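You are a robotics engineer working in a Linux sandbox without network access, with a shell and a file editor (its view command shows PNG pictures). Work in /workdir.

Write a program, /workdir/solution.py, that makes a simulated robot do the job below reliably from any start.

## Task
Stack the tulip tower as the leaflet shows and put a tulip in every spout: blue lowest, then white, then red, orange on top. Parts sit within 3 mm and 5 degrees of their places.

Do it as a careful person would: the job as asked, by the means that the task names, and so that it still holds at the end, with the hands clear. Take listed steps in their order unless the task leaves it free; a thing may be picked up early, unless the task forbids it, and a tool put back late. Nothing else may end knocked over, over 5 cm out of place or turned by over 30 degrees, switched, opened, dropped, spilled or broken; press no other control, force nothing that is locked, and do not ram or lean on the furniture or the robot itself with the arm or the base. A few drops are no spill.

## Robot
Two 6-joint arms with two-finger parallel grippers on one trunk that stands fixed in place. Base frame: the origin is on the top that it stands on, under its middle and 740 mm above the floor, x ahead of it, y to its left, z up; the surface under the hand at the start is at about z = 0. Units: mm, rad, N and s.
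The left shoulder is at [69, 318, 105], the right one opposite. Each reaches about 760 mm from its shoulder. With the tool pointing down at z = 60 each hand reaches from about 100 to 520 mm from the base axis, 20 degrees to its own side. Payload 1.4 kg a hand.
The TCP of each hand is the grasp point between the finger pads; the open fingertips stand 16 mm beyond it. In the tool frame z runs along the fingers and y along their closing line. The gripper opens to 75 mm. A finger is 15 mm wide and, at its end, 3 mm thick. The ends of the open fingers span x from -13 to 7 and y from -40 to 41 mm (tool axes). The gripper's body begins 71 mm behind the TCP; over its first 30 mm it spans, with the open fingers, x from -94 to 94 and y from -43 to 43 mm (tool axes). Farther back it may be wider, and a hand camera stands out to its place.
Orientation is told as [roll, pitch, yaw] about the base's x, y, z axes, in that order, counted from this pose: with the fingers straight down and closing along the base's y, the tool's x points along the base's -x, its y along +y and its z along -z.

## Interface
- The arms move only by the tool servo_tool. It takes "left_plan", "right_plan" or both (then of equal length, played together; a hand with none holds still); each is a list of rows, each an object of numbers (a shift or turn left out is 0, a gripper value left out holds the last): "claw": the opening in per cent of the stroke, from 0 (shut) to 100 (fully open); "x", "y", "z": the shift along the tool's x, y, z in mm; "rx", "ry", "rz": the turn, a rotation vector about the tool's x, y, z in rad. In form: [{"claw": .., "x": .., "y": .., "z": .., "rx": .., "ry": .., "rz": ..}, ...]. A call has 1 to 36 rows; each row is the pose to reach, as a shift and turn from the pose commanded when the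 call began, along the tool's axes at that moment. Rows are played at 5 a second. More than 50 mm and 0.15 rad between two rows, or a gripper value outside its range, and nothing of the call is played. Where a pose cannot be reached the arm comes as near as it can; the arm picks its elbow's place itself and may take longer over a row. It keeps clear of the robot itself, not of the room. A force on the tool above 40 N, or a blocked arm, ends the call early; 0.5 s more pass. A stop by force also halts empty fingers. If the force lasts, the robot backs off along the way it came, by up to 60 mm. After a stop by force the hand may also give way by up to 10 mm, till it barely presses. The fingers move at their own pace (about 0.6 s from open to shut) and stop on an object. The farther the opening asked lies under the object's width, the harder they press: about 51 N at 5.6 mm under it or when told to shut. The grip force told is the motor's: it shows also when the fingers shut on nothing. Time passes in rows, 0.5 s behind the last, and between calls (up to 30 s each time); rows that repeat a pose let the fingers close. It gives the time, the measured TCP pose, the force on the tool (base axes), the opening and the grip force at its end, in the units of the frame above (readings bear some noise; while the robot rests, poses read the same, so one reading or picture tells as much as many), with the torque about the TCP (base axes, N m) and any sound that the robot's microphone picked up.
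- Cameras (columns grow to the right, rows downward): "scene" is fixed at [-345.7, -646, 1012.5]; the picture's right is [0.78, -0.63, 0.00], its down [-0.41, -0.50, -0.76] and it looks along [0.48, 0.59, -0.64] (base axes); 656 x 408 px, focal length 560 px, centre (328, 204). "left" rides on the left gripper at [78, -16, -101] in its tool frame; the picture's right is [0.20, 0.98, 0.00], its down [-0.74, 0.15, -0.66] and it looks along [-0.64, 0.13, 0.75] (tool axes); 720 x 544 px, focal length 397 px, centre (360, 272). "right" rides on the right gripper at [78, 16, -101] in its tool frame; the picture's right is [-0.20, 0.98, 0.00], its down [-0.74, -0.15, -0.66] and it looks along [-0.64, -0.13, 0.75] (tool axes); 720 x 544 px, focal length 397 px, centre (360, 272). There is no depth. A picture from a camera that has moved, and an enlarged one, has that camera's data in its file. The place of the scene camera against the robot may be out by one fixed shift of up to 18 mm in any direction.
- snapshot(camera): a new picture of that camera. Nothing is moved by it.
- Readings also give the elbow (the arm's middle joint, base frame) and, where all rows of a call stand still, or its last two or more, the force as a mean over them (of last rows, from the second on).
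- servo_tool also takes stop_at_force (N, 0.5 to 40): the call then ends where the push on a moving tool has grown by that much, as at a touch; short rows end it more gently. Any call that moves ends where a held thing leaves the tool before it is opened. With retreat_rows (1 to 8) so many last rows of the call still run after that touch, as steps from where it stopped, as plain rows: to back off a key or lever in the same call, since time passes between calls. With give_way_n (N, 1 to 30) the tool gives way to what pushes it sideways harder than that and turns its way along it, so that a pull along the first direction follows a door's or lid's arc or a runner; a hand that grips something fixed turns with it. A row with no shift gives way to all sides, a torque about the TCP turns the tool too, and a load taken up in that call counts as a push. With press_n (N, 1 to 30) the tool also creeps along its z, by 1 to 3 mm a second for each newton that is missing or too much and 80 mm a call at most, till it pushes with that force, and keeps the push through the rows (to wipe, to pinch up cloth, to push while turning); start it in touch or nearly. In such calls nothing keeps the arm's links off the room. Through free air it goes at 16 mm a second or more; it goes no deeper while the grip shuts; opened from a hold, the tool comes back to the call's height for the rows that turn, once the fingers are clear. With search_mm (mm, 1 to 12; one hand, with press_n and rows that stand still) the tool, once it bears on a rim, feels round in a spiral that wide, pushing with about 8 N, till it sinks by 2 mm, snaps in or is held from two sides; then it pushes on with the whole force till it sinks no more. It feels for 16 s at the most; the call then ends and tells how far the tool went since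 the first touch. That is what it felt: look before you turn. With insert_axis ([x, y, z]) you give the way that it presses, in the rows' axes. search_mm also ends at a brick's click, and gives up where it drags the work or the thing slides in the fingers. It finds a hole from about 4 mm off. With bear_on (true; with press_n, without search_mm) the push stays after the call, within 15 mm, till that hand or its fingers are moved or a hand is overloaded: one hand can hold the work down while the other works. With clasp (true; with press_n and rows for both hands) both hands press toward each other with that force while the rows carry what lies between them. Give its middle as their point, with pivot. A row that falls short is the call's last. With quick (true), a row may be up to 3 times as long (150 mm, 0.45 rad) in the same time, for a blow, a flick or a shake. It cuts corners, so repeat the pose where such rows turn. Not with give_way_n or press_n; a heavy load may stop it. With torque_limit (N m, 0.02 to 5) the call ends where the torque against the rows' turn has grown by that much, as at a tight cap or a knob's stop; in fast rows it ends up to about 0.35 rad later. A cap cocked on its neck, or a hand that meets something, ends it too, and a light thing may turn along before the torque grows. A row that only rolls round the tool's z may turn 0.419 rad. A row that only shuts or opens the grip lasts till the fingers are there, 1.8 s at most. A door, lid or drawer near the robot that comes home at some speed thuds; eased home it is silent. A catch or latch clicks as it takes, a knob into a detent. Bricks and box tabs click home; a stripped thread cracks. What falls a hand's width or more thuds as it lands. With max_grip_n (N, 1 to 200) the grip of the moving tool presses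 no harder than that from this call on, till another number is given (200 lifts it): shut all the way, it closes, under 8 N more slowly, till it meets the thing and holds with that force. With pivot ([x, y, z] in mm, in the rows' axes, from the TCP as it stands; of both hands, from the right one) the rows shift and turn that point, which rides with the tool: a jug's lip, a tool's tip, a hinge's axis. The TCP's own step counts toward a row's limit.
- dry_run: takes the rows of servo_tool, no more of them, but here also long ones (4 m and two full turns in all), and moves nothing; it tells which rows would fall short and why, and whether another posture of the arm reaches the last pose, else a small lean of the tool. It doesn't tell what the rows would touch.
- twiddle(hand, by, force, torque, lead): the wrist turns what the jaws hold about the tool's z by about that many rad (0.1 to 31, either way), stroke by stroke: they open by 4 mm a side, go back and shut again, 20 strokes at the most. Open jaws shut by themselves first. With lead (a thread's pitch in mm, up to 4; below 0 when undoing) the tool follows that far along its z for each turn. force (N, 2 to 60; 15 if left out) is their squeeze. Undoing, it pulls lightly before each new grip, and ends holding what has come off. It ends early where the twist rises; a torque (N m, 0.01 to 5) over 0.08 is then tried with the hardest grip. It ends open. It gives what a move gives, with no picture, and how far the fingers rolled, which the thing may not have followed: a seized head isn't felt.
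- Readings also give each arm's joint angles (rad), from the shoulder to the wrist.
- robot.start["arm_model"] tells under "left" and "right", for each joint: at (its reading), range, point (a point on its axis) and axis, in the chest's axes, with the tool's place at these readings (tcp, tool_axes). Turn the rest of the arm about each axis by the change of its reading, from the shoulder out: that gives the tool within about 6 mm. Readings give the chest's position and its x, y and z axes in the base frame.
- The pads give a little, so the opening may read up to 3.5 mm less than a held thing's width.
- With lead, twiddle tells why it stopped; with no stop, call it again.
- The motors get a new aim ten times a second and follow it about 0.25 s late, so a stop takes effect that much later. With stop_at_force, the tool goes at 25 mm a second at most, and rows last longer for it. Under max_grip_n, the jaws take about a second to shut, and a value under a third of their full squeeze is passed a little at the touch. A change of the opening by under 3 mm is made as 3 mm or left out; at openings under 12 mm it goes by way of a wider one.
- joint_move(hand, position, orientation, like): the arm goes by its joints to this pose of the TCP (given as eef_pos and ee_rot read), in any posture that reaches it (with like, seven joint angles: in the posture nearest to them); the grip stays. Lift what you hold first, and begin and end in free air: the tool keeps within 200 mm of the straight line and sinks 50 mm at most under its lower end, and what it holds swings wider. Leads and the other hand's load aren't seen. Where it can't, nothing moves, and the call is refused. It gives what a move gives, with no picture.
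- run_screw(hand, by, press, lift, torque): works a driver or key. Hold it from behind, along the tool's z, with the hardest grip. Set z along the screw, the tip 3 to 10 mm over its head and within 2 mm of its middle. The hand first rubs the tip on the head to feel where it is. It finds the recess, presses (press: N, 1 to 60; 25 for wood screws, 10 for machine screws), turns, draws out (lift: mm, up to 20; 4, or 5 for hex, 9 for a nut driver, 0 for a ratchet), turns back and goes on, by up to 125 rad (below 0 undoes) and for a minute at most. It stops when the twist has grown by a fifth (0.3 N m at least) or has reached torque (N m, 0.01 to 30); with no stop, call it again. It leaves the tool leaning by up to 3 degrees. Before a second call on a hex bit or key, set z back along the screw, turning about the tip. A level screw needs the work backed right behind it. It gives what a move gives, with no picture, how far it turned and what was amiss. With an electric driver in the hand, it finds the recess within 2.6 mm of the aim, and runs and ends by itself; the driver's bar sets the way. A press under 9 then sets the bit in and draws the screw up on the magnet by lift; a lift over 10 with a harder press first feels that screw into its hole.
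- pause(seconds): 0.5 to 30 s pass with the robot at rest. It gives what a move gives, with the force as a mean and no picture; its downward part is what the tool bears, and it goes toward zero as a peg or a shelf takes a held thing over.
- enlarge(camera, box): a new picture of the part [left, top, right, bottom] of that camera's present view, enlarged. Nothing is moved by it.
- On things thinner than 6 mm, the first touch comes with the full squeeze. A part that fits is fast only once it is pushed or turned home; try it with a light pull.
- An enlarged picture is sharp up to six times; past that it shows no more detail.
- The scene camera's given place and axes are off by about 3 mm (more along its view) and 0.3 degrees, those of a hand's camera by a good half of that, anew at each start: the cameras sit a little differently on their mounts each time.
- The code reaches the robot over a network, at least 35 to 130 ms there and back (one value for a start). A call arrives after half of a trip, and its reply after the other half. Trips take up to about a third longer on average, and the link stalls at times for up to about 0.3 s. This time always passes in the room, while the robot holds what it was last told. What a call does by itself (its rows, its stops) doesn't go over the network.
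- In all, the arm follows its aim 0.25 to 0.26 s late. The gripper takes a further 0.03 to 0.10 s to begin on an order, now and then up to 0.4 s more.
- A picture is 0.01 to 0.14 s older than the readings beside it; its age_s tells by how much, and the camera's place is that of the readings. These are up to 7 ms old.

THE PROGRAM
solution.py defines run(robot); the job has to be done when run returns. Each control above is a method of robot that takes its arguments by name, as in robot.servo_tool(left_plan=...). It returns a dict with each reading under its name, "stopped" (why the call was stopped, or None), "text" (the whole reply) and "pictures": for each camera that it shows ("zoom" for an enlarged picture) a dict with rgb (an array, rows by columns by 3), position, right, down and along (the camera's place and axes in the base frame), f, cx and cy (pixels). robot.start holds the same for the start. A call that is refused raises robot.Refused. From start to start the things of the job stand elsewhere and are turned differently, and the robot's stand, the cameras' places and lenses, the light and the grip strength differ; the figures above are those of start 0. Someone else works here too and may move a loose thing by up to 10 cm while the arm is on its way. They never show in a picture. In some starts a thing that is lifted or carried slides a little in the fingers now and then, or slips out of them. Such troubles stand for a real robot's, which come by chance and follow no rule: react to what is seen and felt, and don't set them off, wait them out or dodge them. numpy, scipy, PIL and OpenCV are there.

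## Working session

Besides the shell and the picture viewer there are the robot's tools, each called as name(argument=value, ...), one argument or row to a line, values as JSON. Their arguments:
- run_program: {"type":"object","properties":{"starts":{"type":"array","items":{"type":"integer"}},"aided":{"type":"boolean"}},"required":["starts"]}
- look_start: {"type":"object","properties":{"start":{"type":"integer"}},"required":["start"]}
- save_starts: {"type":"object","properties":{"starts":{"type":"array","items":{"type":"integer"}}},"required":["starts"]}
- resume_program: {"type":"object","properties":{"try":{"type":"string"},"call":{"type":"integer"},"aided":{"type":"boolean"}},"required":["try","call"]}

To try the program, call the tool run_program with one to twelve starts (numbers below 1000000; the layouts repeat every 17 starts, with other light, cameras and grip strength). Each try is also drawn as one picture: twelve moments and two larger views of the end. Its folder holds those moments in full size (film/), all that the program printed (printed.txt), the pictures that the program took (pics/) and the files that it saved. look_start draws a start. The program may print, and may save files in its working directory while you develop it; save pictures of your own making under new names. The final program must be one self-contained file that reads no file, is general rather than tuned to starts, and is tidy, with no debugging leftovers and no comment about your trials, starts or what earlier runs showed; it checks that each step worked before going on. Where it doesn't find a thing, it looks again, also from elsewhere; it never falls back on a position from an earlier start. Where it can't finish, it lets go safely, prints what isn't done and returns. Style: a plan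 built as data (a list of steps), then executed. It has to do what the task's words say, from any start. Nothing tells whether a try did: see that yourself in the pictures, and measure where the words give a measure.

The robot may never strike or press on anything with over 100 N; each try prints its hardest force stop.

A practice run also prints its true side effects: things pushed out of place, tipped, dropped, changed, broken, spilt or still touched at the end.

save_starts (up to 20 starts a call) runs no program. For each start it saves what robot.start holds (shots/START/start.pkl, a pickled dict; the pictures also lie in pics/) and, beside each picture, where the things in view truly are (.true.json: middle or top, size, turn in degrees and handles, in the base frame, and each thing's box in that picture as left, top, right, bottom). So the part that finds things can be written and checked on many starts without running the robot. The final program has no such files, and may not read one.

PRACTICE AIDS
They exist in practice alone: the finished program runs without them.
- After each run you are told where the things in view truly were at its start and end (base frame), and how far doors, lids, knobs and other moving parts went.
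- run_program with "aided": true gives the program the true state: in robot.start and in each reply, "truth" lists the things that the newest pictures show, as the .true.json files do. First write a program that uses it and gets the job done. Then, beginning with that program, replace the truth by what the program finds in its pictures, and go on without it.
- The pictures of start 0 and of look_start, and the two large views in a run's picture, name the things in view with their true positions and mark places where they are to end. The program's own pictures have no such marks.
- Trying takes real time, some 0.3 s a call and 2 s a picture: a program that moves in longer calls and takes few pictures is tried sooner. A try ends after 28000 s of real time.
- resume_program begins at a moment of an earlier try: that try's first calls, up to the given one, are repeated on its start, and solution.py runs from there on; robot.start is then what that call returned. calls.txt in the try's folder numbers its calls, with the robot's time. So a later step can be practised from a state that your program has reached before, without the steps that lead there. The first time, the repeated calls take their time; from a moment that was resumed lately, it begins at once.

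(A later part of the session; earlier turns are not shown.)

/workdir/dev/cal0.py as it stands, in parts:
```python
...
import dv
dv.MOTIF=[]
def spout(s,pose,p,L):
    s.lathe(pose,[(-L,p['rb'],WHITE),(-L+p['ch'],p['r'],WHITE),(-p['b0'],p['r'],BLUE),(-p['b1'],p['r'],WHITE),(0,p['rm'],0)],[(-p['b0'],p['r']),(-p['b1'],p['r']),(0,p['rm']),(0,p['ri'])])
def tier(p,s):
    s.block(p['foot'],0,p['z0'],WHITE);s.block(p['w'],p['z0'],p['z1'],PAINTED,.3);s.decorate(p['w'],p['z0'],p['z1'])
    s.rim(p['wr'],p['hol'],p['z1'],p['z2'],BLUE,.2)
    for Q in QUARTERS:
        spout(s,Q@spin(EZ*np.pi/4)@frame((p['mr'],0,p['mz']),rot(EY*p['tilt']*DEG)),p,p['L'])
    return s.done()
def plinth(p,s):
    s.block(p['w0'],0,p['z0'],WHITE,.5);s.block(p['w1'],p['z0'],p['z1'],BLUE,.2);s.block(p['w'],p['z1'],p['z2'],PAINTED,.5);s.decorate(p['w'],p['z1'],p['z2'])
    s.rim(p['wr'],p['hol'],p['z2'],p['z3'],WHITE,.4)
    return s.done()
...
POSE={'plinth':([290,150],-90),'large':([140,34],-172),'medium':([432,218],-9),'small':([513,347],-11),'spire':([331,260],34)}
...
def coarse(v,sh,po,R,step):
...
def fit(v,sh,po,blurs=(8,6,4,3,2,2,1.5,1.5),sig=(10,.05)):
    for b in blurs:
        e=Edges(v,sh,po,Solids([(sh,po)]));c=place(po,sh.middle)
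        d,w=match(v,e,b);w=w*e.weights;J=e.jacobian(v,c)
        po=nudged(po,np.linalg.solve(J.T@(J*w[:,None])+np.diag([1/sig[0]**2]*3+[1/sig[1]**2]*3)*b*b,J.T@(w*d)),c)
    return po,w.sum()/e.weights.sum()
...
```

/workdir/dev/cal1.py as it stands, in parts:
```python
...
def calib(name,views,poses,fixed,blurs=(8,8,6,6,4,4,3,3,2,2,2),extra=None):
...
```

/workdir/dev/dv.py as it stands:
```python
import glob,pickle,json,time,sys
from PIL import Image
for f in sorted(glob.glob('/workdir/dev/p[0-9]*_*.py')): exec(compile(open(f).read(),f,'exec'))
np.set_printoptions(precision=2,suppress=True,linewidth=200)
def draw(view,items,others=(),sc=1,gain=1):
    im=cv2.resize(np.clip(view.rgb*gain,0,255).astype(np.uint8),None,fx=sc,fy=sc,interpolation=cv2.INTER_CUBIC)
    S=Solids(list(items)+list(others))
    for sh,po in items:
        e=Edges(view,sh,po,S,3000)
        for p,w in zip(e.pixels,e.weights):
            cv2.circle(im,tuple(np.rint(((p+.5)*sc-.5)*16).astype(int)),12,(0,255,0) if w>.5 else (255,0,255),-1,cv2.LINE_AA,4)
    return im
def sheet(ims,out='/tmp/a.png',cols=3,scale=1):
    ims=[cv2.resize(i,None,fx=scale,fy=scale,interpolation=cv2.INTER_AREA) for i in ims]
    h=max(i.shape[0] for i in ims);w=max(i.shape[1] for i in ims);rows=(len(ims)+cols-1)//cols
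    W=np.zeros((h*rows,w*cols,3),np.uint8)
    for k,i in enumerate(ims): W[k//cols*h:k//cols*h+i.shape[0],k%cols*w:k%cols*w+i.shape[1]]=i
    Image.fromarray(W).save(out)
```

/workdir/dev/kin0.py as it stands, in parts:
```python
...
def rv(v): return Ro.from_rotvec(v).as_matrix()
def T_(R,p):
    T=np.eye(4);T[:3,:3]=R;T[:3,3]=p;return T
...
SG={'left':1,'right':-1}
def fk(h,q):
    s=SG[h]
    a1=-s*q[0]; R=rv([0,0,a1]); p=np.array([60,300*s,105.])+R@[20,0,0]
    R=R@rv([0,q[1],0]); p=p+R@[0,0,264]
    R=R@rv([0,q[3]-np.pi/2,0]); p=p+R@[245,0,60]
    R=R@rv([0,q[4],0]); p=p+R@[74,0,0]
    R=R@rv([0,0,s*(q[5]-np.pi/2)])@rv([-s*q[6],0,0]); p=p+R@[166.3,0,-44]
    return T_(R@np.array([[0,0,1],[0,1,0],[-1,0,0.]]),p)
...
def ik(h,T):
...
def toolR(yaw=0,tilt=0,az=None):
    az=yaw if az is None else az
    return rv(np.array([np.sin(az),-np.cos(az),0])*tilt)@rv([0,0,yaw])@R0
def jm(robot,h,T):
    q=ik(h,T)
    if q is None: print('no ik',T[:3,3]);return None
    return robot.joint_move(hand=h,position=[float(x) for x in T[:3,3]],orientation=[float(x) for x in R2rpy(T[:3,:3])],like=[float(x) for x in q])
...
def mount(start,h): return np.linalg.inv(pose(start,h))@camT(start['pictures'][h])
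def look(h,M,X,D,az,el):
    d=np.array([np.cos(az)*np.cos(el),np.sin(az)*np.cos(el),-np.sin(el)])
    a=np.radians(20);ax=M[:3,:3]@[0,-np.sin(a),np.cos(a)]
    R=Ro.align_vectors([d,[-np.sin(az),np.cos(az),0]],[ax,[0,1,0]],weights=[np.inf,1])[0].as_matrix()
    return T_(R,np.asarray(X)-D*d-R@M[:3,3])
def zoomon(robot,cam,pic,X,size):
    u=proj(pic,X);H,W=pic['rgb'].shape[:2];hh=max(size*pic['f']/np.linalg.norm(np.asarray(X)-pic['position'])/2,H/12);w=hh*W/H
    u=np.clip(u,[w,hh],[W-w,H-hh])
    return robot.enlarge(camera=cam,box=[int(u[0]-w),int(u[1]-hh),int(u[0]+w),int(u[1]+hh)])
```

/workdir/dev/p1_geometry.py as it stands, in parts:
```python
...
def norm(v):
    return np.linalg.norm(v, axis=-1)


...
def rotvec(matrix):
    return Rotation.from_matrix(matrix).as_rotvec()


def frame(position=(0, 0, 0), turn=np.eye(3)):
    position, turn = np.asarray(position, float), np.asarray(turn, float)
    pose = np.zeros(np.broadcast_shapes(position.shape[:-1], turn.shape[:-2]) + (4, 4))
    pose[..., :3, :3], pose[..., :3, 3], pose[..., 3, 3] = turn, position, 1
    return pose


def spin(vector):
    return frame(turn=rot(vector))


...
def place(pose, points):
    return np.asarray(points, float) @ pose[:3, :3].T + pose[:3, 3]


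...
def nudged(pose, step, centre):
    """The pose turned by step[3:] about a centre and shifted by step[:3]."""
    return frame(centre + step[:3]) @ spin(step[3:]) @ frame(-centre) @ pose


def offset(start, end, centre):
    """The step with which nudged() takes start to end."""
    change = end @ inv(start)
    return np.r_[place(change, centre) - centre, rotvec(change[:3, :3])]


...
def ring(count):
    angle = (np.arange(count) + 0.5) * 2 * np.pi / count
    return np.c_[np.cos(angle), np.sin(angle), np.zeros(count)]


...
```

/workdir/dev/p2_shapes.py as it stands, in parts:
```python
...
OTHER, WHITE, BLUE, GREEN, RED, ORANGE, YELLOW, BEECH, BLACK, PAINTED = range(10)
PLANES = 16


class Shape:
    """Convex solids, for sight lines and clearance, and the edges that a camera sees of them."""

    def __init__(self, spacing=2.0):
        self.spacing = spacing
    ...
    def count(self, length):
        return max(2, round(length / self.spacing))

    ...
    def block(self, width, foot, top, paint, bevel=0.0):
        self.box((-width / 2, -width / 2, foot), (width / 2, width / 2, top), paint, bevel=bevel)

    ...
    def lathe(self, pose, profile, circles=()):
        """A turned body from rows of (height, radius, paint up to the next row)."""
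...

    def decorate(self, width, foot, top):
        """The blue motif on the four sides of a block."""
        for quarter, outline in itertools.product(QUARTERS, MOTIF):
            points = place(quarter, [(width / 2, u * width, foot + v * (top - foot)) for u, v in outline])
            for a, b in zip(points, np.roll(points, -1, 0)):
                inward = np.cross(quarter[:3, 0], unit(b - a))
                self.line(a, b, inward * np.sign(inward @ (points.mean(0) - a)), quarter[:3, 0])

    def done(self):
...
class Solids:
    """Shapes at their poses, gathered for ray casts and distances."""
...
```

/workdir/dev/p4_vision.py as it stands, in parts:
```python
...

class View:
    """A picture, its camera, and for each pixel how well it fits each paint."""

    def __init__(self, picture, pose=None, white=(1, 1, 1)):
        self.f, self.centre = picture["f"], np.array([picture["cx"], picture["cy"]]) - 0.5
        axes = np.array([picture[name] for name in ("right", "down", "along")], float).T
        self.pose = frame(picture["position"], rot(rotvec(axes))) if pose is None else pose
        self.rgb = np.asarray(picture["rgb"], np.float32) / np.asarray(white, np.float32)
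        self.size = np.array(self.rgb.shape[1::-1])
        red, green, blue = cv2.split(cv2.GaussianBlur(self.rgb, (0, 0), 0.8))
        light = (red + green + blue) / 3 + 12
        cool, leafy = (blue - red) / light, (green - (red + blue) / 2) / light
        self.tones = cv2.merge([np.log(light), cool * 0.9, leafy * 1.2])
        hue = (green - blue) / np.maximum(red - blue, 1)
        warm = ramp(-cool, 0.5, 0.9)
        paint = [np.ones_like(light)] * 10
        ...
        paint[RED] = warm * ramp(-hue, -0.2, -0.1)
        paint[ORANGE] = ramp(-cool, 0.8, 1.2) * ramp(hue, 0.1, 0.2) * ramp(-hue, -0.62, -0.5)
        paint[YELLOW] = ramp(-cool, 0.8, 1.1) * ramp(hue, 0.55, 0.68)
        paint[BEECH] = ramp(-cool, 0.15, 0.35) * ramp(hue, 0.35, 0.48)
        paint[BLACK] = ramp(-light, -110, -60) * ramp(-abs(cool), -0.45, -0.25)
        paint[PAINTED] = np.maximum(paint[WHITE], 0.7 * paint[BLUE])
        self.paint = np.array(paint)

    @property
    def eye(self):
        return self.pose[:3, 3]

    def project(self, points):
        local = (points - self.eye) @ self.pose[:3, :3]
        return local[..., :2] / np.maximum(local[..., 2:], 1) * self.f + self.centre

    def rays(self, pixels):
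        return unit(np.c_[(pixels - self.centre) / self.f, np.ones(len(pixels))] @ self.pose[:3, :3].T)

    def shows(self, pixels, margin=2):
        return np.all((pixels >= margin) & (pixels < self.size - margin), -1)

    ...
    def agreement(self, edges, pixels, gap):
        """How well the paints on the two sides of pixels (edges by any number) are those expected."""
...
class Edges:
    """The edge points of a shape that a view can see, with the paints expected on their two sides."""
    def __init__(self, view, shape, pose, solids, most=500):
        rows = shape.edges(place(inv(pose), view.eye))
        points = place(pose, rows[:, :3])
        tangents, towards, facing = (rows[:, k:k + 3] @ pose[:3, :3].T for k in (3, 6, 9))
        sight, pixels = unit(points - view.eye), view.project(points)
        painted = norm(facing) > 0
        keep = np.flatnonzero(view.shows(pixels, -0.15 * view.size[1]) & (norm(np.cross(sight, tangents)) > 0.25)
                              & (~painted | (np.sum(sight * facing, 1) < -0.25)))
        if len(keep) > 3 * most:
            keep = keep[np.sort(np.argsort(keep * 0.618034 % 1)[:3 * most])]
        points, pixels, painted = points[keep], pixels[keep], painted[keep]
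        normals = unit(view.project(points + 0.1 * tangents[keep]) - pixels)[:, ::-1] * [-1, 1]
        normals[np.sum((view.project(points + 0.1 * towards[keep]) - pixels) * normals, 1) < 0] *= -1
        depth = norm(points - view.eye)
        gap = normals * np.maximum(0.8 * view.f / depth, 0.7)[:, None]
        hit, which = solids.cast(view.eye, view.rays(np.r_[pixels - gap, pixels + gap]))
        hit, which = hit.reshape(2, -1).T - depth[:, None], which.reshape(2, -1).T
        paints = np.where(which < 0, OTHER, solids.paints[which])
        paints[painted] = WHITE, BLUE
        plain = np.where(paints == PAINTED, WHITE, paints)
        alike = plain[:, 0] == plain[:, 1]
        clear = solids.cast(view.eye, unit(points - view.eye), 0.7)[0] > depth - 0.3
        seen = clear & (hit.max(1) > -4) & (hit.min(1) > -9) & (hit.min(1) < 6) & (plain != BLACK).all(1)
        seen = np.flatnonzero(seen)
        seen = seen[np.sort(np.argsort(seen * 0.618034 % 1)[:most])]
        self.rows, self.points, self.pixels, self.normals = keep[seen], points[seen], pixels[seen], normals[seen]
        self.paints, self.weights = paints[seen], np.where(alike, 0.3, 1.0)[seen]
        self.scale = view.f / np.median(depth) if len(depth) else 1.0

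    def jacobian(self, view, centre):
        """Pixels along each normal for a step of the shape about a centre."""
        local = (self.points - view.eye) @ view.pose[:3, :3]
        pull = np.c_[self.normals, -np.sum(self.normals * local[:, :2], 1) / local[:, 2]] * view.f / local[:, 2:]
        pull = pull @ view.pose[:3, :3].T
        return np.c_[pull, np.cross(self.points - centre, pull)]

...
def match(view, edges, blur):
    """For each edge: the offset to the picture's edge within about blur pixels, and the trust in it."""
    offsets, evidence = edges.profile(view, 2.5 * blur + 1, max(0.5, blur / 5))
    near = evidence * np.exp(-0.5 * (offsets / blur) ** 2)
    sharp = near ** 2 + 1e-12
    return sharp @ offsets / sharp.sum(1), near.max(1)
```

View /tmp/b.png

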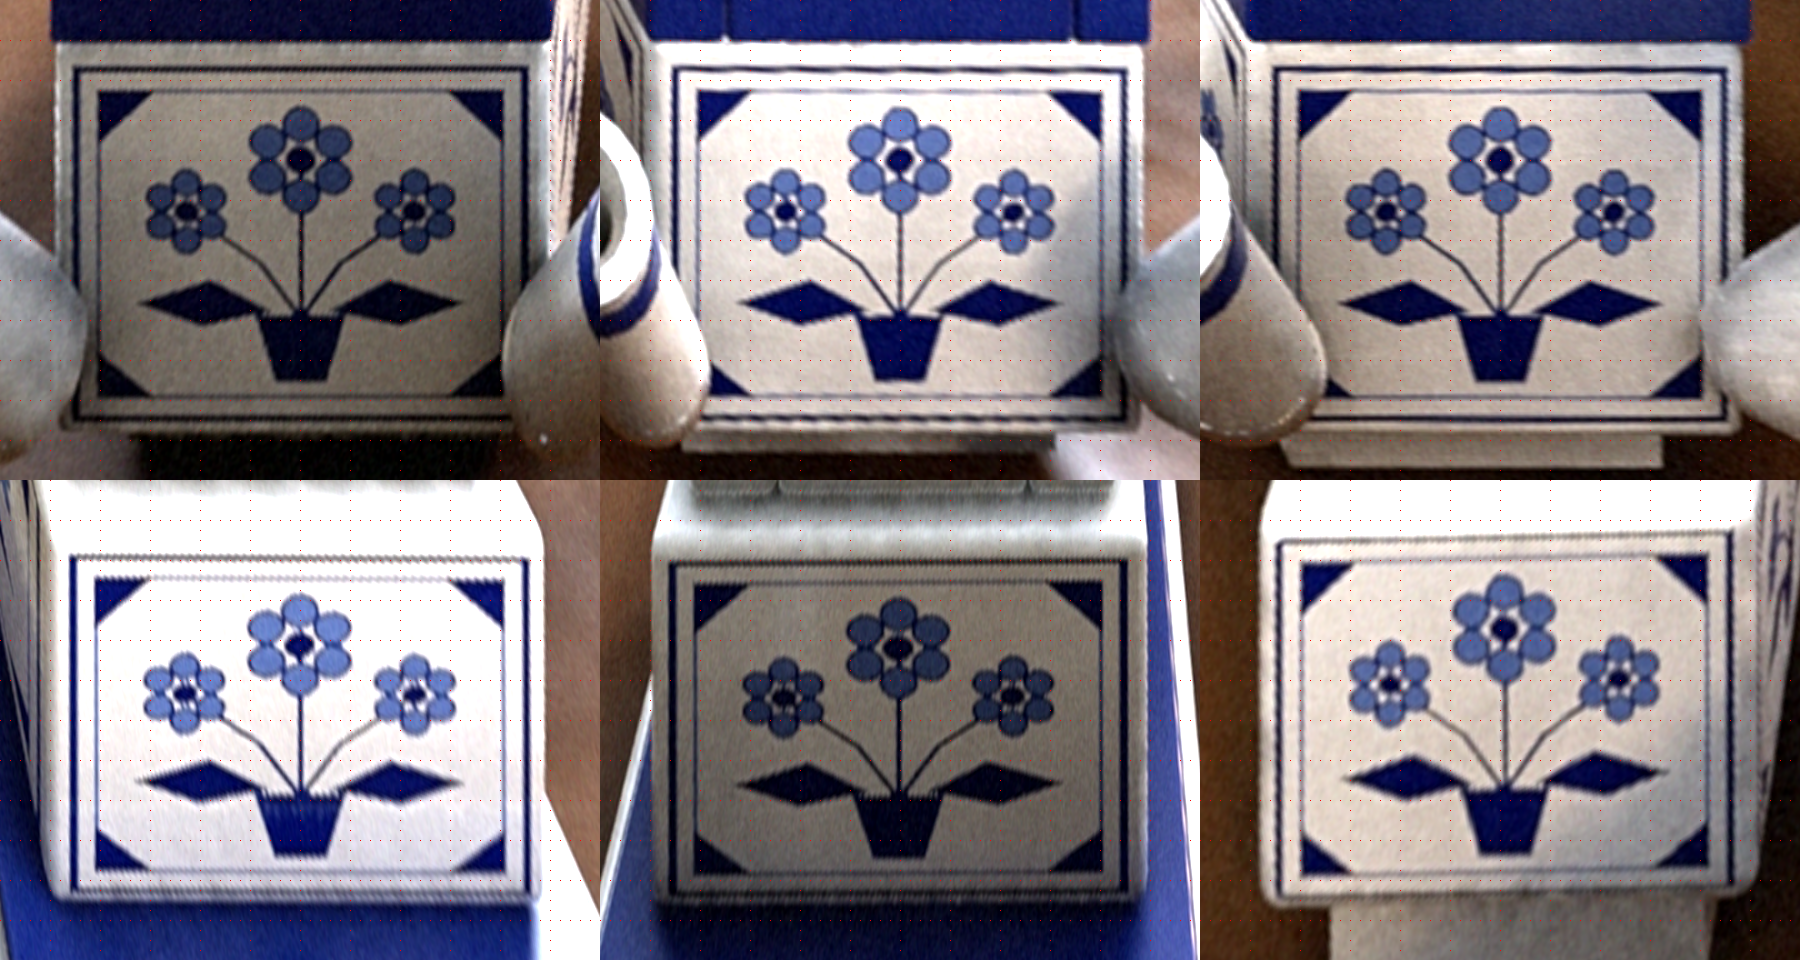

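```bash
cd /workdir/dev; cat >> kin0.py <<'E'
def servo(robot,h,C,Ts,claw=None,**kw):
    rows=[]
    for T in Ts:
        D=np.linalg.inv(C)@T;v=Ro.from_matrix(D[:3,:3]).as_rotvec()
        row=dict(zip(['x','y','z','rx','ry','rz'],map(float,[*D[:3,3],*v])))
        if claw is not None: row['claw']=claw
        rows.append(row)
    return robot.servo_tool(**{h+'_plan':rows},**kw)
def slim(r): return {k:v for k,v in r.items() if k not in('text','pictures')}
E
cat kin0.py - > ../solution.py <<'E'
def run(robot):
    log=[];rng=np.random.default_rng(1)
    r=jm(robot,'left',T_(toolR(1.,.6),[230,560,230]));r=jm(robot,'right',T_(toolR(-.8,.6),[260,-520,230]))
    sc=robot.start['pictures']['scene']
    obj={'plinth':([290,150,30],150),'large':([140,34,29],140),'medium':([432,218,29],130),'small':([513,347,29],120),'spire':([331,260,35],90),'rackL':([275,430,60],240),'rackR':([253,-113,60],240)}
    for n,(X,sz) in obj.items():
        z=zoomon(robot,'scene',sc,X,sz);log.append((n,'scene',None,None,z['pictures']['zoom']))
    for h in ['left','right']:
        M=mount(robot.start,h);k=0
        for it in range(3000):
            X=np.array([300,170,30])+rng.normal(size=3)*[25,25,0]
            T=look(h,M,X,rng.uniform(230,450),rng.uniform(-2,2.5),rng.uniform(.35,1.45))@T_(rv([0,0,rng.normal()*.3]),[0,0,0])
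            if ik(h,T) is None or T[2,3]<170 or (T@M)[2,3]<180 or T[0,3]>470 or np.hypot(*T[:2,3])<200: continue
            try: r=jm(robot,h,T)
            except robot.Refused as e: print(e);continue
            r=robot.pause(seconds=.5)
            log.append(('pose',h,T,slim(r),robot.snapshot(camera=h)['pictures'][h]));k+=1
            if k>=30: break
        if h=='left':
            T=look(h,M,[310,170,30],270,-.5,1.15);q0=ik(h,T);r=jm(robot,h,T);C=T
            for j in [0,1,3,4,5,6]:
                for d in [-.05,-.03,-.02,-.01,0,.01,.03,.05,.045,.04,.03,.02,.01,0,-.02,0]:
                    q=q0.copy();q[j]+=d*(1.5 if j>3 else .7);T=fk(h,q);r0=servo(robot,h,C,[T]);C=T
                    r=robot.pause(seconds=.5);r['first']=r0[h+'_joint angles']
                    log.append((f'j{j}',h,q,slim(r),robot.snapshot(camera=h)['pictures'][h]))
            r=jm(robot,'left',T_(toolR(1.,.6),[230,560,230]))
    pickle.dump((log,{h:mount(robot.start,h) for h in SG}),open('log.pkl','wb'))
E
```

```text
(no output)
```

run_program(
  starts=[0,17],
)

```text
start 0: the program ran to its end; ended at 324 s after 479 calls; force stops 0; side effects: none; picture: runs/009_start0/film.png
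truly, at the start (base frame, mm): large tower tier middle [140.0, 34.0, 29.0], turned -172.0 degrees; medium tower tier middle [432.0, 218.0, 29.0], turned -9.0 degrees; small tower tier middle [513.0, 347.0, 29.0], turned -11.0 degrees; tower spire middle [331.0, 260.0, 35.0], turned 34.0 degrees; blue wooden tulip middle [198.0, 406.0, 66.0], turned -60.0 degrees; blue wooden tulip middle [273.0, -85.0, 66.0], turned -77.0 degrees; blue wooden tulip middle [301.0, 412.0, 66.0], turned -60.0 degrees; blue wooden tulip middle [238.0, -140.0, 66.0], turned -77.0 degrees; white wooden tulip middle [261.0, 389.0, 66.0], turned -60.0 degrees; white wooden tulip middle [183.0, -105.0, 66.0], turned -77.0 degrees; white wooden tulip middle [318.0, 475.0, 66.0], turned -60.0 degrees; white wooden tulip middle [328.0, -119.0, 66.0], turned -77.0 degrees; red wooden tulip middle [278.0, 452.0, 66.0], turned -60.0 degrees; red wooden tulip middle [189.0, -151.0, 66.0], turned -77.0 degrees; red wooden tulip middle [341.0, 435.0, 66.0], turned -60.0 degrees; red wooden tulip middle [228.0, -95.0, 66.0], turned -77.0 degrees
truly, at the end (base frame, mm): large tower tier middle [140.0, 34.0, 29.0], turned -172.0 degrees; medium tower tier middle [432.0, 218.0, 29.0], turned -9.0 degrees; small tower tier middle [513.0, 347.0, 29.0], turned -11.0 degrees; tower spire middle [331.0, 260.0, 35.0], turned 34.0 degrees; blue wooden tulip middle [198.0, 406.0, 66.0], turned -60.0 degrees; blue wooden tulip middle [273.0, -85.0, 66.0], turned -77.0 degrees; blue wooden tulip middle [301.0, 412.0, 66.0], turned -60.0 degrees; blue wooden tulip middle [238.0, -140.0, 66.0], turned -77.0 degrees; white wooden tulip middle [261.0, 389.0, 66.0], turned -60.0 degrees; white wooden tulip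 middle [183.0, -105.0, 66.0], turned -77.0 degrees; white wooden tulip middle [318.0, 475.0, 66.0], turned -60.0 degrees; white wooden tulip middle [328.0, -119.0, 66.0], turned -77.0 degrees; red wooden tulip middle [278.0, 452.0, 66.0], turned -60.0 degrees; red wooden tulip middle [341.0, 435.0, 66.0], turned -60.0 degrees; orange wooden tulip middle [313.0, -75.0, 66.0], turned -77.0 degrees; beech tulip holder middle [253.0, -113.0, 16.0], turned -77.0 degrees

start 17: the program ran to its end; ended at 376 s after 479 calls; force stops 0; side effects: none; picture: runs/009_start17/film.png
truly, at the start (base frame, mm): large tower tier middle [140.0, 34.0, 29.0], turned -172.0 degrees; medium tower tier middle [432.0, 218.0, 29.0], turned -9.0 degrees; small tower tier middle [513.0, 347.0, 29.0], turned -11.0 degrees; tower spire middle [331.0, 260.0, 35.0], turned 34.0 degrees; blue wooden tulip middle [198.0, 406.0, 66.0], turned -60.0 degrees; blue wooden tulip middle [273.0, -85.0, 66.0], turned -77.0 degrees; blue wooden tulip middle [301.0, 412.0, 66.0], turned -60.0 degrees; blue wooden tulip middle [238.0, -140.0, 66.0], turned -77.0 degrees; white wooden tulip middle [261.0, 389.0, 66.0], turned -60.0 degrees; white wooden tulip middle [183.0, -105.0, 66.0], turned -77.0 degrees; white wooden tulip middle [318.0, 475.0, 66.0], turned -60.0 degrees; white wooden tulip middle [328.0, -119.0, 66.0], turned -77.0 degrees; red wooden tulip middle [278.0, 452.0, 66.0], turned -60.0 degrees; red wooden tulip middle [189.0, -151.0, 66.0], turned -77.0 degrees; red wooden tulip middle [341.0, 435.0, 66.0], turned -60.0 degrees; red wooden tulip middle [228.0, -95.0, 66.0], turned -77.0 degrees
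truly, at the end (base frame, mm): large tower tier middle [140.0, 34.0, 29.0], turned -172.0 degrees; medium tower tier middle [432.0, 218.0, 29.0], turned -9.0 degrees; small tower tier middle [513.0, 347.0, 29.0], turned -11.0 degrees; tower spire middle [331.0, 260.0, 35.0], turned 34.0 degrees; blue wooden tulip middle [198.0, 406.0, 66.0], turned -60.0 degrees; blue wooden tulip middle [273.0, -85.0, 66.0], turned -77.0 degrees; blue wooden tulip middle [301.0, 412.0, 66.0], turned -60.0 degrees; blue wooden tulip middle [238.0, -140.0, 66.0], turned -77.0 degrees; white wooden tulip middle [261.0, 389.0, 66.0], turned -60.0 degrees; white wooden tulip middle [183.0, -105.0, 66.0], turned -77.0 degrees; white wooden tulip middle [318.0, 475.0, 66.0], turned -60.0 degrees; white wooden tulip middle [328.0, -119.0, 66.0], turned -77.0 degrees; red wooden tulip middle [278.0, 452.0, 66.0], turned -60.0 degrees; red wooden tulip middle [189.0, -151.0, 66.0], turned -77.0 degrees; red wooden tulip middle [341.0, 435.0, 66.0], turned -60.0 degrees; red wooden tulip middle [228.0, -95.0, 66.0], turned -77.0 degrees
```

```bash
cd /workdir/dev; ls -la --time-style=full-iso ../runs/009_start0/{solution.py,log.pkl} ../runs/009_start17/{solution.py,log.pkl} | cut -c25-; python3 - <<'E'
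import pickle,numpy as np
np.set_printoptions(precision=1,suppress=True,linewidth=200)
for s in (0,17):
    L,M=pickle.load(open(f'../runs/009_start{s}/log.pkl','rb'))
    for j in [0,1,3,4,5,6]:
        E=[l for l in L if l[0]==f'j{j}']
        c=np.array([l[2][j] for l in E]);m=np.array([l[3]['left_joint angles'][j] for l in E]);f=np.array([l[3]['first'][j] for l in E])
        if s==0 and j in(0,4): print(j,'cmd',((c-c[4])*1e3).round().astype(int))
        print(j,'m-c',((m-c)*1e3).round().astype(int),' late',abs((m-f)*1e3).max().round())
    from kin0 import ik
    for h in ('left','right'):
        E=[l for l in L if l[0]=='pose' and l[1]==h]
        d=np.array([np.array(l[3][h+'_joint angles'])-ik(h,l[2]) for l in E])*1e3
        print(h,d.mean(0),d.std(0),d.min(0),d.max(0))
E
```

```text
 189177059 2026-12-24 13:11:26.624598766 +0000 ../runs/009_start0/log.pkl
      5287 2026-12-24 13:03:51.008400789 +0000 ../runs/009_start0/solution.py
 189177059 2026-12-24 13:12:00.808600208 +0000 ../runs/009_start17/log.pkl
      5287 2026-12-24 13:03:51.141014014 +0000 ../runs/009_start17/solution.py
0 cmd [-35 -21 -14  -7   0   7  21  35  32  28  21  14   7   0 -14   0]
0 m-c [ 7 -2 -5 -9 -4 -5 -5 -7 -4  0  3  9  7 10  9  0]  late 2.0
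1 m-c [ 16   4  -3  -9 -16 -16  -9 -12  -9  -5   2   7  14  21  19   5]  late 3.0
3 m-c [ 11  -3  -8  -8 -12 -10 -13 -15 -11  -8  -1   6  13   9  18   4]  late 7.0
4 cmd [-75 -45 -30 -15   0  15  45  75  68  60  45  30  15   0 -30   0]
4 m-c [ 14  -9 -15 -15 -10 -10 -14 -40 -35 -27 -14 -20 -13 -17 -17 -45]  late 10.0
5 m-c [ 13  -9 -15 -12 -10 -13 -15  -8  -2   3  11  12  13  14  11 -10]  late 10.0
6 m-c [ 11 -10  -8 -11 -12 -11  -8 -13  -6   2  15  12  13  13  17  -8]  late 12.0
left [ 0.091 -1.09   0.     1.505  1.58   0.465  0.493] [ 6.973  6.031  0.    13.978 12.875 12.194 11.729] [-12.285  -9.758   0.    -14.487 -14.885 -16.955 -16.268] [12.974 10.612  0.    19.668 17.832 16.264 15.122]
right [ 0.366 -1.208  0.    -0.159  1.496  3.354  1.734] [ 4.497 12.567  0.    13.655 12.422 13.559  9.378] [ -7.234 -19.849   0.    -18.869 -14.647 -17.821 -11.83 ] [10.243 20.204  0.    20.52  19.72  20.726 12.472]
0 m-c [ 8 -3 -5 -6 -6 -6 -3 -6 -2 -1  4  9  8  9  8 -1]  late 2.0
1 m-c [ 16   2  -5 -10  -7 -14 -12  -7  -6  -2   5  12  18  18  13  -1]  late 3.0
3 m-c [ 14   0  -5 -12 -12 -16 -14 -10  -6  -3   4  11  11  18  14   0]  late 3.0
4 m-c [ 17 -13 -10  -8 -14 -11 -12 -42 -35 -29 -24 -23 -22 -19 -19 -45]  late 9.0
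5 m-c [ 12 -10  -9  -8  -7 -17 -14  -9  -4   2  12  11  11  10  17  -9]  late 10.0
6 m-c [ 10 -11 -12 -10 -11  -8  -9  -9  -1   6  14  13  12   8  16  -9]  late 12.0
left [ 0.232 -0.507  0.     0.718  1.113  0.574 -0.337] [ 7.164  6.342  0.    14.232 12.645 12.8   12.168] [ -8.797 -10.88    0.    -15.08  -16.519 -15.857 -16.284] [19.818  9.077  0.    21.142 19.568 21.355 21.624]
right [ 0.583 -1.445  0.     0.974  0.518  2.45   0.367] [ 4.82  13.159  0.    15.292 13.107 14.237  9.593] [ -7.534 -22.911   0.    -18.509 -24.899 -17.267 -13.938] [10.377 25.62   0.    30.993 18.923 19.45  13.718]
```

```bash
cd /workdir/dev; python3 - <<'E'
s=open('p2_shapes.py').read()
s=s.replace('''PLANES = 16
''','''PLANES = 16
PETALS = ring(6)[:, :2]
HALF_MOTIF = [[(0.5, 1), (0.37, 1), (0.5, 0.845)], [(0.5, 0), (0.37, 0), (0.5, 0.135)],
              [(0.4, 0.307), (0.222, 0.382), (0.044, 0.278), (0.246, 0.235)], PETALS * (0.103, 0.142) + (0.28, 0.605)]
MOTIF = (HALF_MOTIF + [np.multiply(outline, (-1, 1)) for outline in HALF_MOTIF]
         + [[(-0.106, 0.265), (0.106, 0.265), (0.064, 0.052), (-0.064, 0.052)], PETALS * (0.133, 0.183) + (0, 0.775)])
''')
s=s.replace('''    def decorate(self, width, foot, top):
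        """The blue motif on the four sides of a block."""''','''    def decorate(self, width, span, foot, top):
        """The blue motif, span wide, on the four sides of a block."""''').replace("(width / 2, u * width, foot","(width / 2, u * span, foot")
s=s.replace("return max(2, round(length / self.spacing))","return max(1, round(length / self.spacing))")
open('p2_shapes.py','w').write(s)
s=open('cal0.py').read()
s=s.replace("dv.MOTIF=[]\n","")
s=s.replace("s.decorate(p['w'],p['z0'],p['z1'])","s.decorate(p['w'],p['mw'],p['m0'],p['m1'])").replace("s.decorate(p['w'],p['z1'],p['z2'])","s.decorate(p['w'],p['mw'],p['m0'],p['m1'])")
a=s.index('sp=dict');b=s.index('POSE=')
s=s[:a]+'''sp=dict(r=7.2,rm=8.7,ri=6.2,b0=8.9,b1=5.45)
tt=dict(z0=9,z1=50.8,z2=58,mz=45.8,tilt=35,L=36,rb=4,ch=4,m0=13.3,m1=45.5,**sp)
PAR={'large':(tier,dict(foot=40,w=58,wr=58.4,hol=40.5,mr=62.1,mw=47,**tt)),
'medium':(tier,dict(foot=37,w=50,wr=50.4,hol=33.5,mr=56.4,mw=40.6,**tt)),
'small':(tier,dict(foot=30.7,w=42,wr=42.4,hol=26.7,mr=50.8,mw=34.1,**tt)),
'plinth':(plinth,dict(w0=113,z0=12,w1=105,z1=14.5,w=89,z2=53,wr=79.5,hol=45,z3=60,mw=72.5,m0=19,m1=47,)),
'spire':(spire,dict(foot=24.6,z0=8,w=33,z1=30,rc=13.5,z2=36.5,z3=70,mw=26.8,m0=10.8,m1=27.2,**sp))}
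'''+s[b:]
open('cal0.py','w').write(s)
E
cat > cal2.py <<'E'
from cal1 import *
ims=[];out={}
L17=pickle.load(open('../runs/009_start17/log.pkl','rb'))[0][:7]
for name,fx in [('large',['z2','w','L','rb','ch']),('medium',['z2','w','L','rb','ch']),('small',['z2','w','L','rb','ch']),('plinth',['z3','w']),('spire',['z3','w'])]:
    f,p=PAR[name];sh=f(p,Shape());views=[View(l[4]) for l in L17 if l[0]==name]+[View(z['pictures']['zoom']) for n,c,r,z in L if n==name]
    poses=[fit(v,sh,coarse(v,sh,frame([*POSE[name][0],0],rot(EZ*POSE[name][1]*DEG)),120,5))[0] for v in views]
    sh=calib(name,views,poses,fx,(6,6,4,4,3,3,2,2,2))
    print('  scene dist ratio',[round(norm(place(poses[i],sh.middle)-views[i].eye)/norm(np.r_[POSE[name][0],30]-views[i].eye),4) for i in (0,1)])
    ims+=[draw(v,[(sh,po)],gain=1.3) for v,po in list(zip(views,poses))[3:5]];out[name]=p
sheet(ims[:2]+ims[6:],scale=.8)
pickle.dump(out,open('par.pkl','wb'))
E
export OMP_NUM_THREADS=1 OPENBLAS_NUM_THREADS=1; time python3 cal2.py
```

```text
large [0.76 0.83 0.63 0.6  0.54 0.66] foot=38.77(1000.0) w=58.00 wr=58.53 hol=40.81 mr=62.16 mw=47.04 z0=8.71 z1=50.63 z2=58.00 mz=45.67 tilt=35.15 L=36.00 rb=4.00 ch=4.00 m0=13.42 m1=45.13 r=7.19 rm=8.73 ri=8.74 b0=8.89 b1=5.44
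  scene dist ratio [np.float64(1.0001), np.float64(0.9992)]
medium [0.73 0.78 0.7  0.62 0.72 0.72] foot=33.03(1000.0) w=50.00 wr=50.64 hol=33.50 mr=56.42 mw=40.34 z0=9.15 z1=50.97 z2=58.00 mz=45.98 tilt=35.06 L=36.00 rb=4.00 ch=4.00 m0=13.81 m1=45.42 r=7.25 rm=8.69 ri=6.10 b0=8.89 b1=5.42
  scene dist ratio [np.float64(0.9963), np.float64(0.9948)]
small [0.67 0.74 0.64 0.72 0.68] foot=29.05(0.2) w=42.00 wr=42.60 hol=26.99 mr=50.87 mw=33.93 z0=9.07 z1=50.73 z2=58.00 mz=45.86 tilt=35.08 L=36.00 rb=4.00 ch=4.00 m0=13.53 m1=45.25 r=7.23 rm=8.70 ri=6.19 b0=8.99 b1=5.49
  scene dist ratio [np.float64(0.9978), np.float64(0.9952)]
plinth [0.73 0.67 0.58 0.61 0.61 0.5 ] w0=113.02 z0=13.46 w1=104.69 z1=16.02 w=89.00 z2=51.83 wr=78.36 hol=44.88 z3=60.00 mw=72.24 m0=20.52 m1=47.59
  scene dist ratio [np.float64(0.9818), np.float64(0.9933)]
spire [0.79 0.75 0.72 0.74 0.64] foot=24.00(0.2) z0=8.05 w=33.00 z1=30.13 rc=13.50 z2=36.59 z3=70.00 mw=26.58 m0=10.87 m1=27.88 r=7.22 rm=8.51 ri=5.88 b0=8.87 b1=5.12
  scene dist ratio [np.float64(0.9821), np.float64(0.9893)]
real	0m46.435s
user	0m45.165s
sys	0m0.587s
```

View /tmp/a.png

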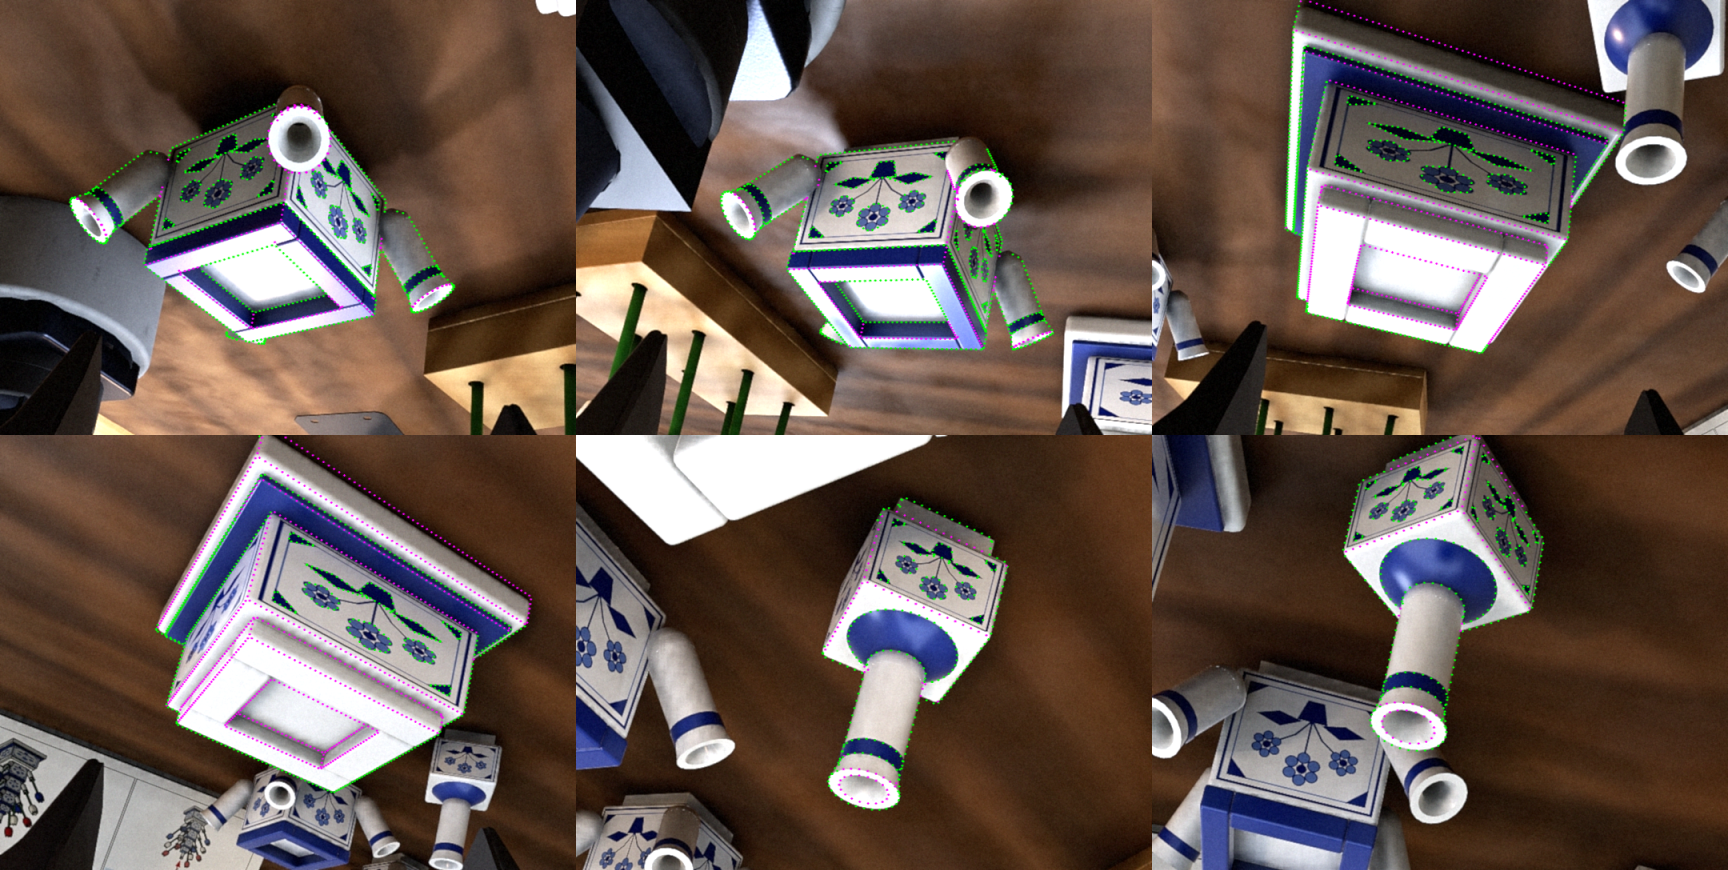

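```bash
cd /workdir/dev; sed -i 's|np.maximum(0.8 \* view.f / depth, 0.7)|np.maximum(1.1 * view.f / depth, 0.7)|' p4_vision.py
cat > p3_parts.py <<'E'


# ---------------------------------------------------------------- the things of the job; origins are at their feet

SPOUT_LEAN = 35 * DEG
SPOUT = [(-36, 4, WHITE), (-32, 7.2, WHITE), (-8.9, 7.2, BLUE), (-5.4, 7.2, WHITE), (0, 8.7, WHITE)]
SPOUT_CIRCLES = [(-8.9, 7.2), (-5.4, 7.2), (0, 8.7), (0, 6.2)]


def spout_frames(width):
    """The mouths of a tier's spouts, z pointing out of them."""
    mouth = frame((width / np.sqrt(2) + 21.1, 0, 45.9), rot(EY * SPOUT_LEAN))
    return [quarter @ spin(EZ * np.pi / 4) @ mouth for quarter in QUARTERS]


def tier_shape(width, foot, hollow):
    shape = Shape()
    shape.block(foot, 0, 9, WHITE)
    shape.block(width, 9, 50.8, PAINTED, 0.3)
    shape.decorate(width, 0.809 * width, 13.6, 45.3)
    shape.rim(width + 0.5, hollow, 50.8, 58, BLUE, 0.2)
    for mouth in spout_frames(width):
        shape.lathe(mouth, SPOUT, SPOUT_CIRCLES)
    return shape.done()


def plinth_shape():
    shape = Shape(3.0)
    shape.block(114.3, 0, 13, WHITE, 0.5)
    shape.block(105.9, 13, 15.5, BLUE, 0.2)
    shape.block(90, 15.5, 51.8, PAINTED, 0.5)
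    shape.decorate(90, 73, 20.1, 47.5)
    shape.rim(79.2, 45.4, 51.8, 60, WHITE, 0.4)
    return shape.done()


def spire_shape():
    shape = Shape(1.2)
    shape.block(24.2, 0, 7.6, WHITE)
    shape.block(33.3, 7.6, 29.8, PAINTED, 0.4)
    shape.decorate(33.3, 26.8, 10.3, 27.5)
    neck = [(29.8, 13.6, BLUE), (36.3, 7.25, WHITE), (61.1, 7.25, BLUE), (64.8, 7.25, WHITE), (70, 8.6, WHITE)]
    shape.lathe(np.eye(4), neck, [row[:2] for row in neck] + [(70, 6)])
    return shape.done()
E
python3 - <<'E'
s=open('p4_vision.py').read()
s=s.replace('''class View:
    """A picture, its camera, and for each pixel how well it fits each paint."""

    def __init__(self, picture, pose=None, white=(1, 1, 1)):
        self.f, self.centre = picture["f"], np.array([picture["cx"], picture["cy"]]) - 0.5
        axes = np.array([picture[name] for name in ("right", "down", "along")], float).T
        self.pose = frame(picture["position"], rot(rotvec(axes))) if pose is None else pose
''','''def spread(shift, turn):
    """A covariance from standard deviations in mm and degrees."""
    return np.diag(np.r_[np.broadcast_to(shift, 3), np.broadcast_to(turn, 3) * DEG] ** 2)


@dataclass(eq=False)
class Body:
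    """A pose with its doubt (a covariance of steps about the pivot, None if it is known), and a shape."""
    pose: np.ndarray
    doubt: np.ndarray = None
    shape: Shape = None
    pivot: np.ndarray = None

    @property
    def centre(self):
        return place(self.pose, self.shape.middle if self.pivot is None else self.pivot)


def camera_pose(picture):
    axes = np.array([picture[name] for name in ("right", "down", "along")], float).T
    return frame(picture["position"], rot(rotvec(axes)))


class View:
    """A picture, its camera, and for each pixel how well it fits each paint."""

    def __init__(self, picture, camera=None, white=(1, 1, 1), blockers=()):
        self.f, self.centre = picture["f"], np.array([picture["cx"], picture["cy"]]) - 0.5
        self.camera = camera or Body(camera_pose(picture), pivot=np.zeros(3))
        self.blockers = list(blockers)
''').replace('''    @property
    def eye(self):''','''    @property
    def pose(self):
        return self.camera.pose

    @property
    def eye(self):''')
s+='''

def best_shift(view, groups, reach):
    """The shift in the picture, up to reach pixels, that lays the edges best on its paints."""
    step = max(reach / 16, 1.5)
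    line = np.arange(-reach, reach + step / 2, step)
    grid = np.array([(x, y) for x in line for y in line if np.hypot(x, y) <= reach + step / 2])
    score = sum(edges.weights @ view.agreement(edges, edges.pixels[:, None] + grid, 1.2 * step) for edges in groups)
    score = score * (1 - 0.15 * (norm(grid) / reach) ** 2)
    return grid[score.argmax()]


@dataclass
class Support:
    """How many edges of a body a view should show, and the share of them that it does."""
    count: float = 0.0
    share: float = 0.0


def fit(sightings, blurs=(6, 4, 3, 2, 1.5, 1.5), search=0.0):
    """Moves the doubtful bodies and cameras till the shapes lie on the pictures' edges.

    Sightings are pairs of a view and the bodies to look for in it. With search (mm), each view is first
    searched that far. Gives the support of each body in each view.
    """
    free = list(dict.fromkeys(body for view, bodies in sightings for body in (view.camera, *bodies)
                              if body.doubt is not None))
    slots = {body: slice(6 * k, 6 * k + 6) for k, body in enumerate(free)}
    priors = {body: (body.pose, np.linalg.inv(body.doubt)) for body in free}
    for blur in ([None] if search else []) + list(blurs):
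        normal, pull, support = np.zeros((6 * len(free),) * 2), np.zeros(6 * len(free)), {}
        for body, (pose, firmness) in priors.items():
            normal[slots[body], slots[body]] += firmness
            pull[slots[body]] += firmness @ offset(body.pose, pose, body.centre)
        for view, bodies in sightings:
            solids = Solids([(body.shape, body.pose) for body in bodies] + view.blockers)
            most = (400 if blur else 200) if len(bodies) < 3 else (200 if blur else 80)
            groups = {body: Edges(view, body.shape, body.pose, solids, most) for body in bodies}
            support.update({(view, body): Support() for body in bodies})
            groups = {body: edges for body, edges in groups.items() if len(edges.points)}
            if groups and not blur:
                shift = best_shift(view, groups.values(), search * max(edges.scale for edges in groups.values()))
            for body, edges in groups.items():
                gaps, trust = match(view, edges, blur) if blur else (edges.normals @ shift, 1.0)
                expected = edges.weights * view.shows(edges.pixels)
                support[view, body] = Support(expected.sum(), np.sum(expected * trust) / max(expected.sum(), 1))
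                weights = expected * trust / (2 + (0.5 * edges.scale) ** 2 + ((blur or 6) - 1.5) ** 2)
                rows = np.zeros((len(gaps), len(pull)))
                for mover, sign in ((body, 1), (view.camera, -1)):
                    if mover in slots:
                        rows[:, slots[mover]] = sign * edges.jacobian(view, mover.centre)
                normal += rows.T @ (rows * weights[:, None])
                pull += rows.T @ (weights * gaps)
        doubt = np.linalg.inv(normal)
        for body, slot in slots.items():
            body.pose = nudged(body.pose, doubt[slot] @ pull, body.centre)
    for body, slot in slots.items():
        body.doubt = doubt[slot, slot]
    return support
'''
open('p4_vision.py','w').write(s)
E
cat > err1.py <<'E'
from dv import *
import kin0
SH={'large':tier_shape(58,42,40.8),'medium':tier_shape(50,37.5,33.5),'small':tier_shape(42,30.5,27),'plinth':plinth_shape(),'spire':spire_shape()}
POSE={'plinth':([290,150],-90),'large':([140,34],-172),'medium':([432,218],-9),'small':([513,347],-11),'spire':([331,260],34)}
s=int(sys.argv[1]);L,M=pickle.load(open(f'../runs/009_start{s}/log.pkl','rb'))
B={n:Body(frame([*p,0],rot(EZ*a*DEG)),spread([.3,.3,.1],[.05,.05,.3]),SH[n]) for n,(p,a) in POSE.items()}
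cam=Body(camera_pose(L[0][4]),spread(10,.3),pivot=np.zeros(3))
V=[(View(l[4],cam),[B[l[0]]]) for l in L[:5]]
sup=fit(V,search=25,blurs=(8,6,4,3,2,2,1.5,1.5));print([round(x.share,2) for x in sup.values()],offset(camera_pose(L[0][4]),cam.pose,cam.centre)*[1,1,1,57,57,57])
for n,b in B.items(): print(n,b.pose[:3,3],np.degrees(rotvec(b.pose[:3,:3])));b.doubt=None
out=[];t=time.time();prev=None
for l in L[7:]:
    h=l[1];p=l[4];C=camera_pose(p)
    start=C if l[0]=='pose' or prev is None else prev@C
    cam=Body(start,spread(8,3),pivot=inv(M[h])[:3,3]);v=View(p,cam)
    sup=fit([(v,list(B.values()))],search=35 if l[0]=='pose' or prev is None else 0,blurs=(8,6,6,4,4,3,2,2,1.5,1.5) if l[0]=='pose' or prev is None else (4,3,2,1.5,1.5))
    q=sum(x.share*x.count for x in sup.values())/sum(x.count for x in sup.values())
    if l[0]!='pose': prev=cam.pose@inv(C)
    out.append((l[0],h,l[2],l[3],cam.pose@inv(M[h]),q))
print(time.time()-t)
pickle.dump(out,open(f'err{s}.pkl','wb'))
for h in ('left','right'):
    E=[o for o in out if o[0]=='pose' and o[1]==h]
    D=np.array([offset(np.eye(4),inv(kin0.pose(o[3],h))@o[4],np.zeros(3))*[1,1,1,57.3,57.3,57.3] for o in E])
    print(h,np.round([o[5] for o in E],2));print(np.median(D,0),D.std(0))
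    if h=='left' and s==0: print(D[:10])
E
export OMP_NUM_THREADS=1 OPENBLAS_NUM_THREADS=1; python3 err1.py 0 > /tmp/e0 & python3 err1.py 17; wait; cat /tmp/e0
```

```text
[np.float64(0.66), np.float64(0.71), np.float64(0.7), np.float64(0.65), np.float64(0.74)] [ 0.41  -9.996 -0.771  0.179  0.133 -0.005]
plinth [290.011 150.449   0.027] [  0.002  -0.006 -90.019]
large [140.74   34.433   0.002] [   0.006    0.008 -171.763]
medium [431.479 218.137  -0.013] [ 0.005 -0.006 -8.971]
small [512.665 346.412  -0.019] [ -0.003  -0.003 -10.8  ]
spire [331.122 259.582   0.003] [ 0.    -0.014 33.836]
31.831552267074585
left [0.42 0.34 0.42 0.4  0.33 0.36 0.4  0.4  0.4  0.4  0.42 0.42 0.36 0.38 0.39 0.43 0.37 0.37 0.4  0.33 0.38 0.41 0.35 0.33 0.39 0.36 0.38 0.34 0.28 0.4 ]
[ 1.805 -3.852 -0.154 -0.727 -2.51  -3.382] [1.731 1.928 1.977 1.99  0.99  0.661]
right [0.46 0.43 0.49 0.4  0.48 0.39 0.52 0.44 0.36 0.45 0.34 0.47 0.44 0.5  0.48 0.43 0.51 0.42 0.44 0.46 0.43 0.46 0.51 0.47 0.45 0.54 0.52 0.47 0.5  0.48]
[ 3.954 -2.003  6.167  0.811  2.17  -0.123] [2.117 2.41  1.3   1.112 0.842 0.535]
[np.float64(0.67), np.float64(0.78), np.float64(0.72), np.float64(0.72), np.float64(0.71)] [ 2.244  8.463  7.376  0.075  0.012 -0.234]
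plinth [289.961 149.882  -0.025] [  0.008  -0.007 -89.986]
large [140.227  34.056   0.026] [   0.013    0.006 -171.765]
medium [431.693 218.186   0.001] [ 0.004 -0.01  -8.957]
small [512.915 346.661  -0.038] [  0.013  -0.012 -10.772]
spire [331.23  260.225   0.036] [ 0.009 -0.013 33.932]
32.58911418914795
left [0.54 0.42 0.55 0.54 0.46 0.43 0.53 0.54 0.52 0.49 0.54 0.52 0.44 0.47 0.51 0.53 0.54 0.52 0.45 0.52 0.43 0.43 0.6  0.49 0.48 0.52 0.5  0.51 0.53 0.36]
[ 0.922 -4.832 -3.665 -0.591 -2.867 -3.052] [1.627 1.99  2.335 1.806 0.867 0.666]
[[ 1.109 -5.752 -6.837  1.56  -2.541 -3.807]
 [ 4.585 -2.234 -2.72   2.866 -0.281 -3.966]
 [ 0.294 -5.53  -3.238 -1.218 -3.081 -2.899]
 [ 2.087 -6.683 -7.394  2.699 -2.51  -4.085]
 [ 0.926 -0.708 -8.524 -0.925 -3.554 -2.185]
 [ 0.086 -0.821 -1.409  2.67  -1.549 -2.638]
 [ 0.34  -6.227 -2.286 -0.906 -3.108 -3.23 ]
 [ 0.383 -3.602 -2.243 -3.059 -0.805 -2.138]
 [ 0.27  -3.897 -4.123 -1.714 -2.768 -2.998]
 [ 1.566 -5.648 -3.368  0.709 -3.004 -3.051]]
right [0.51 0.5  0.58 0.47 0.56 0.45 0.61 0.51 0.44 0.52 0.39 0.53 0.48 0.57 0.54 0.59 0.5  0.51 0.55 0.49 0.55 0.58 0.52 0.5  0.62 0.57 0.56 0.57 0.55 0.58]
[ 2.208 -0.208  3.846  0.793  2.035 -0.176] [2.218 2.693 1.237 1.024 0.812 0.523]
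```

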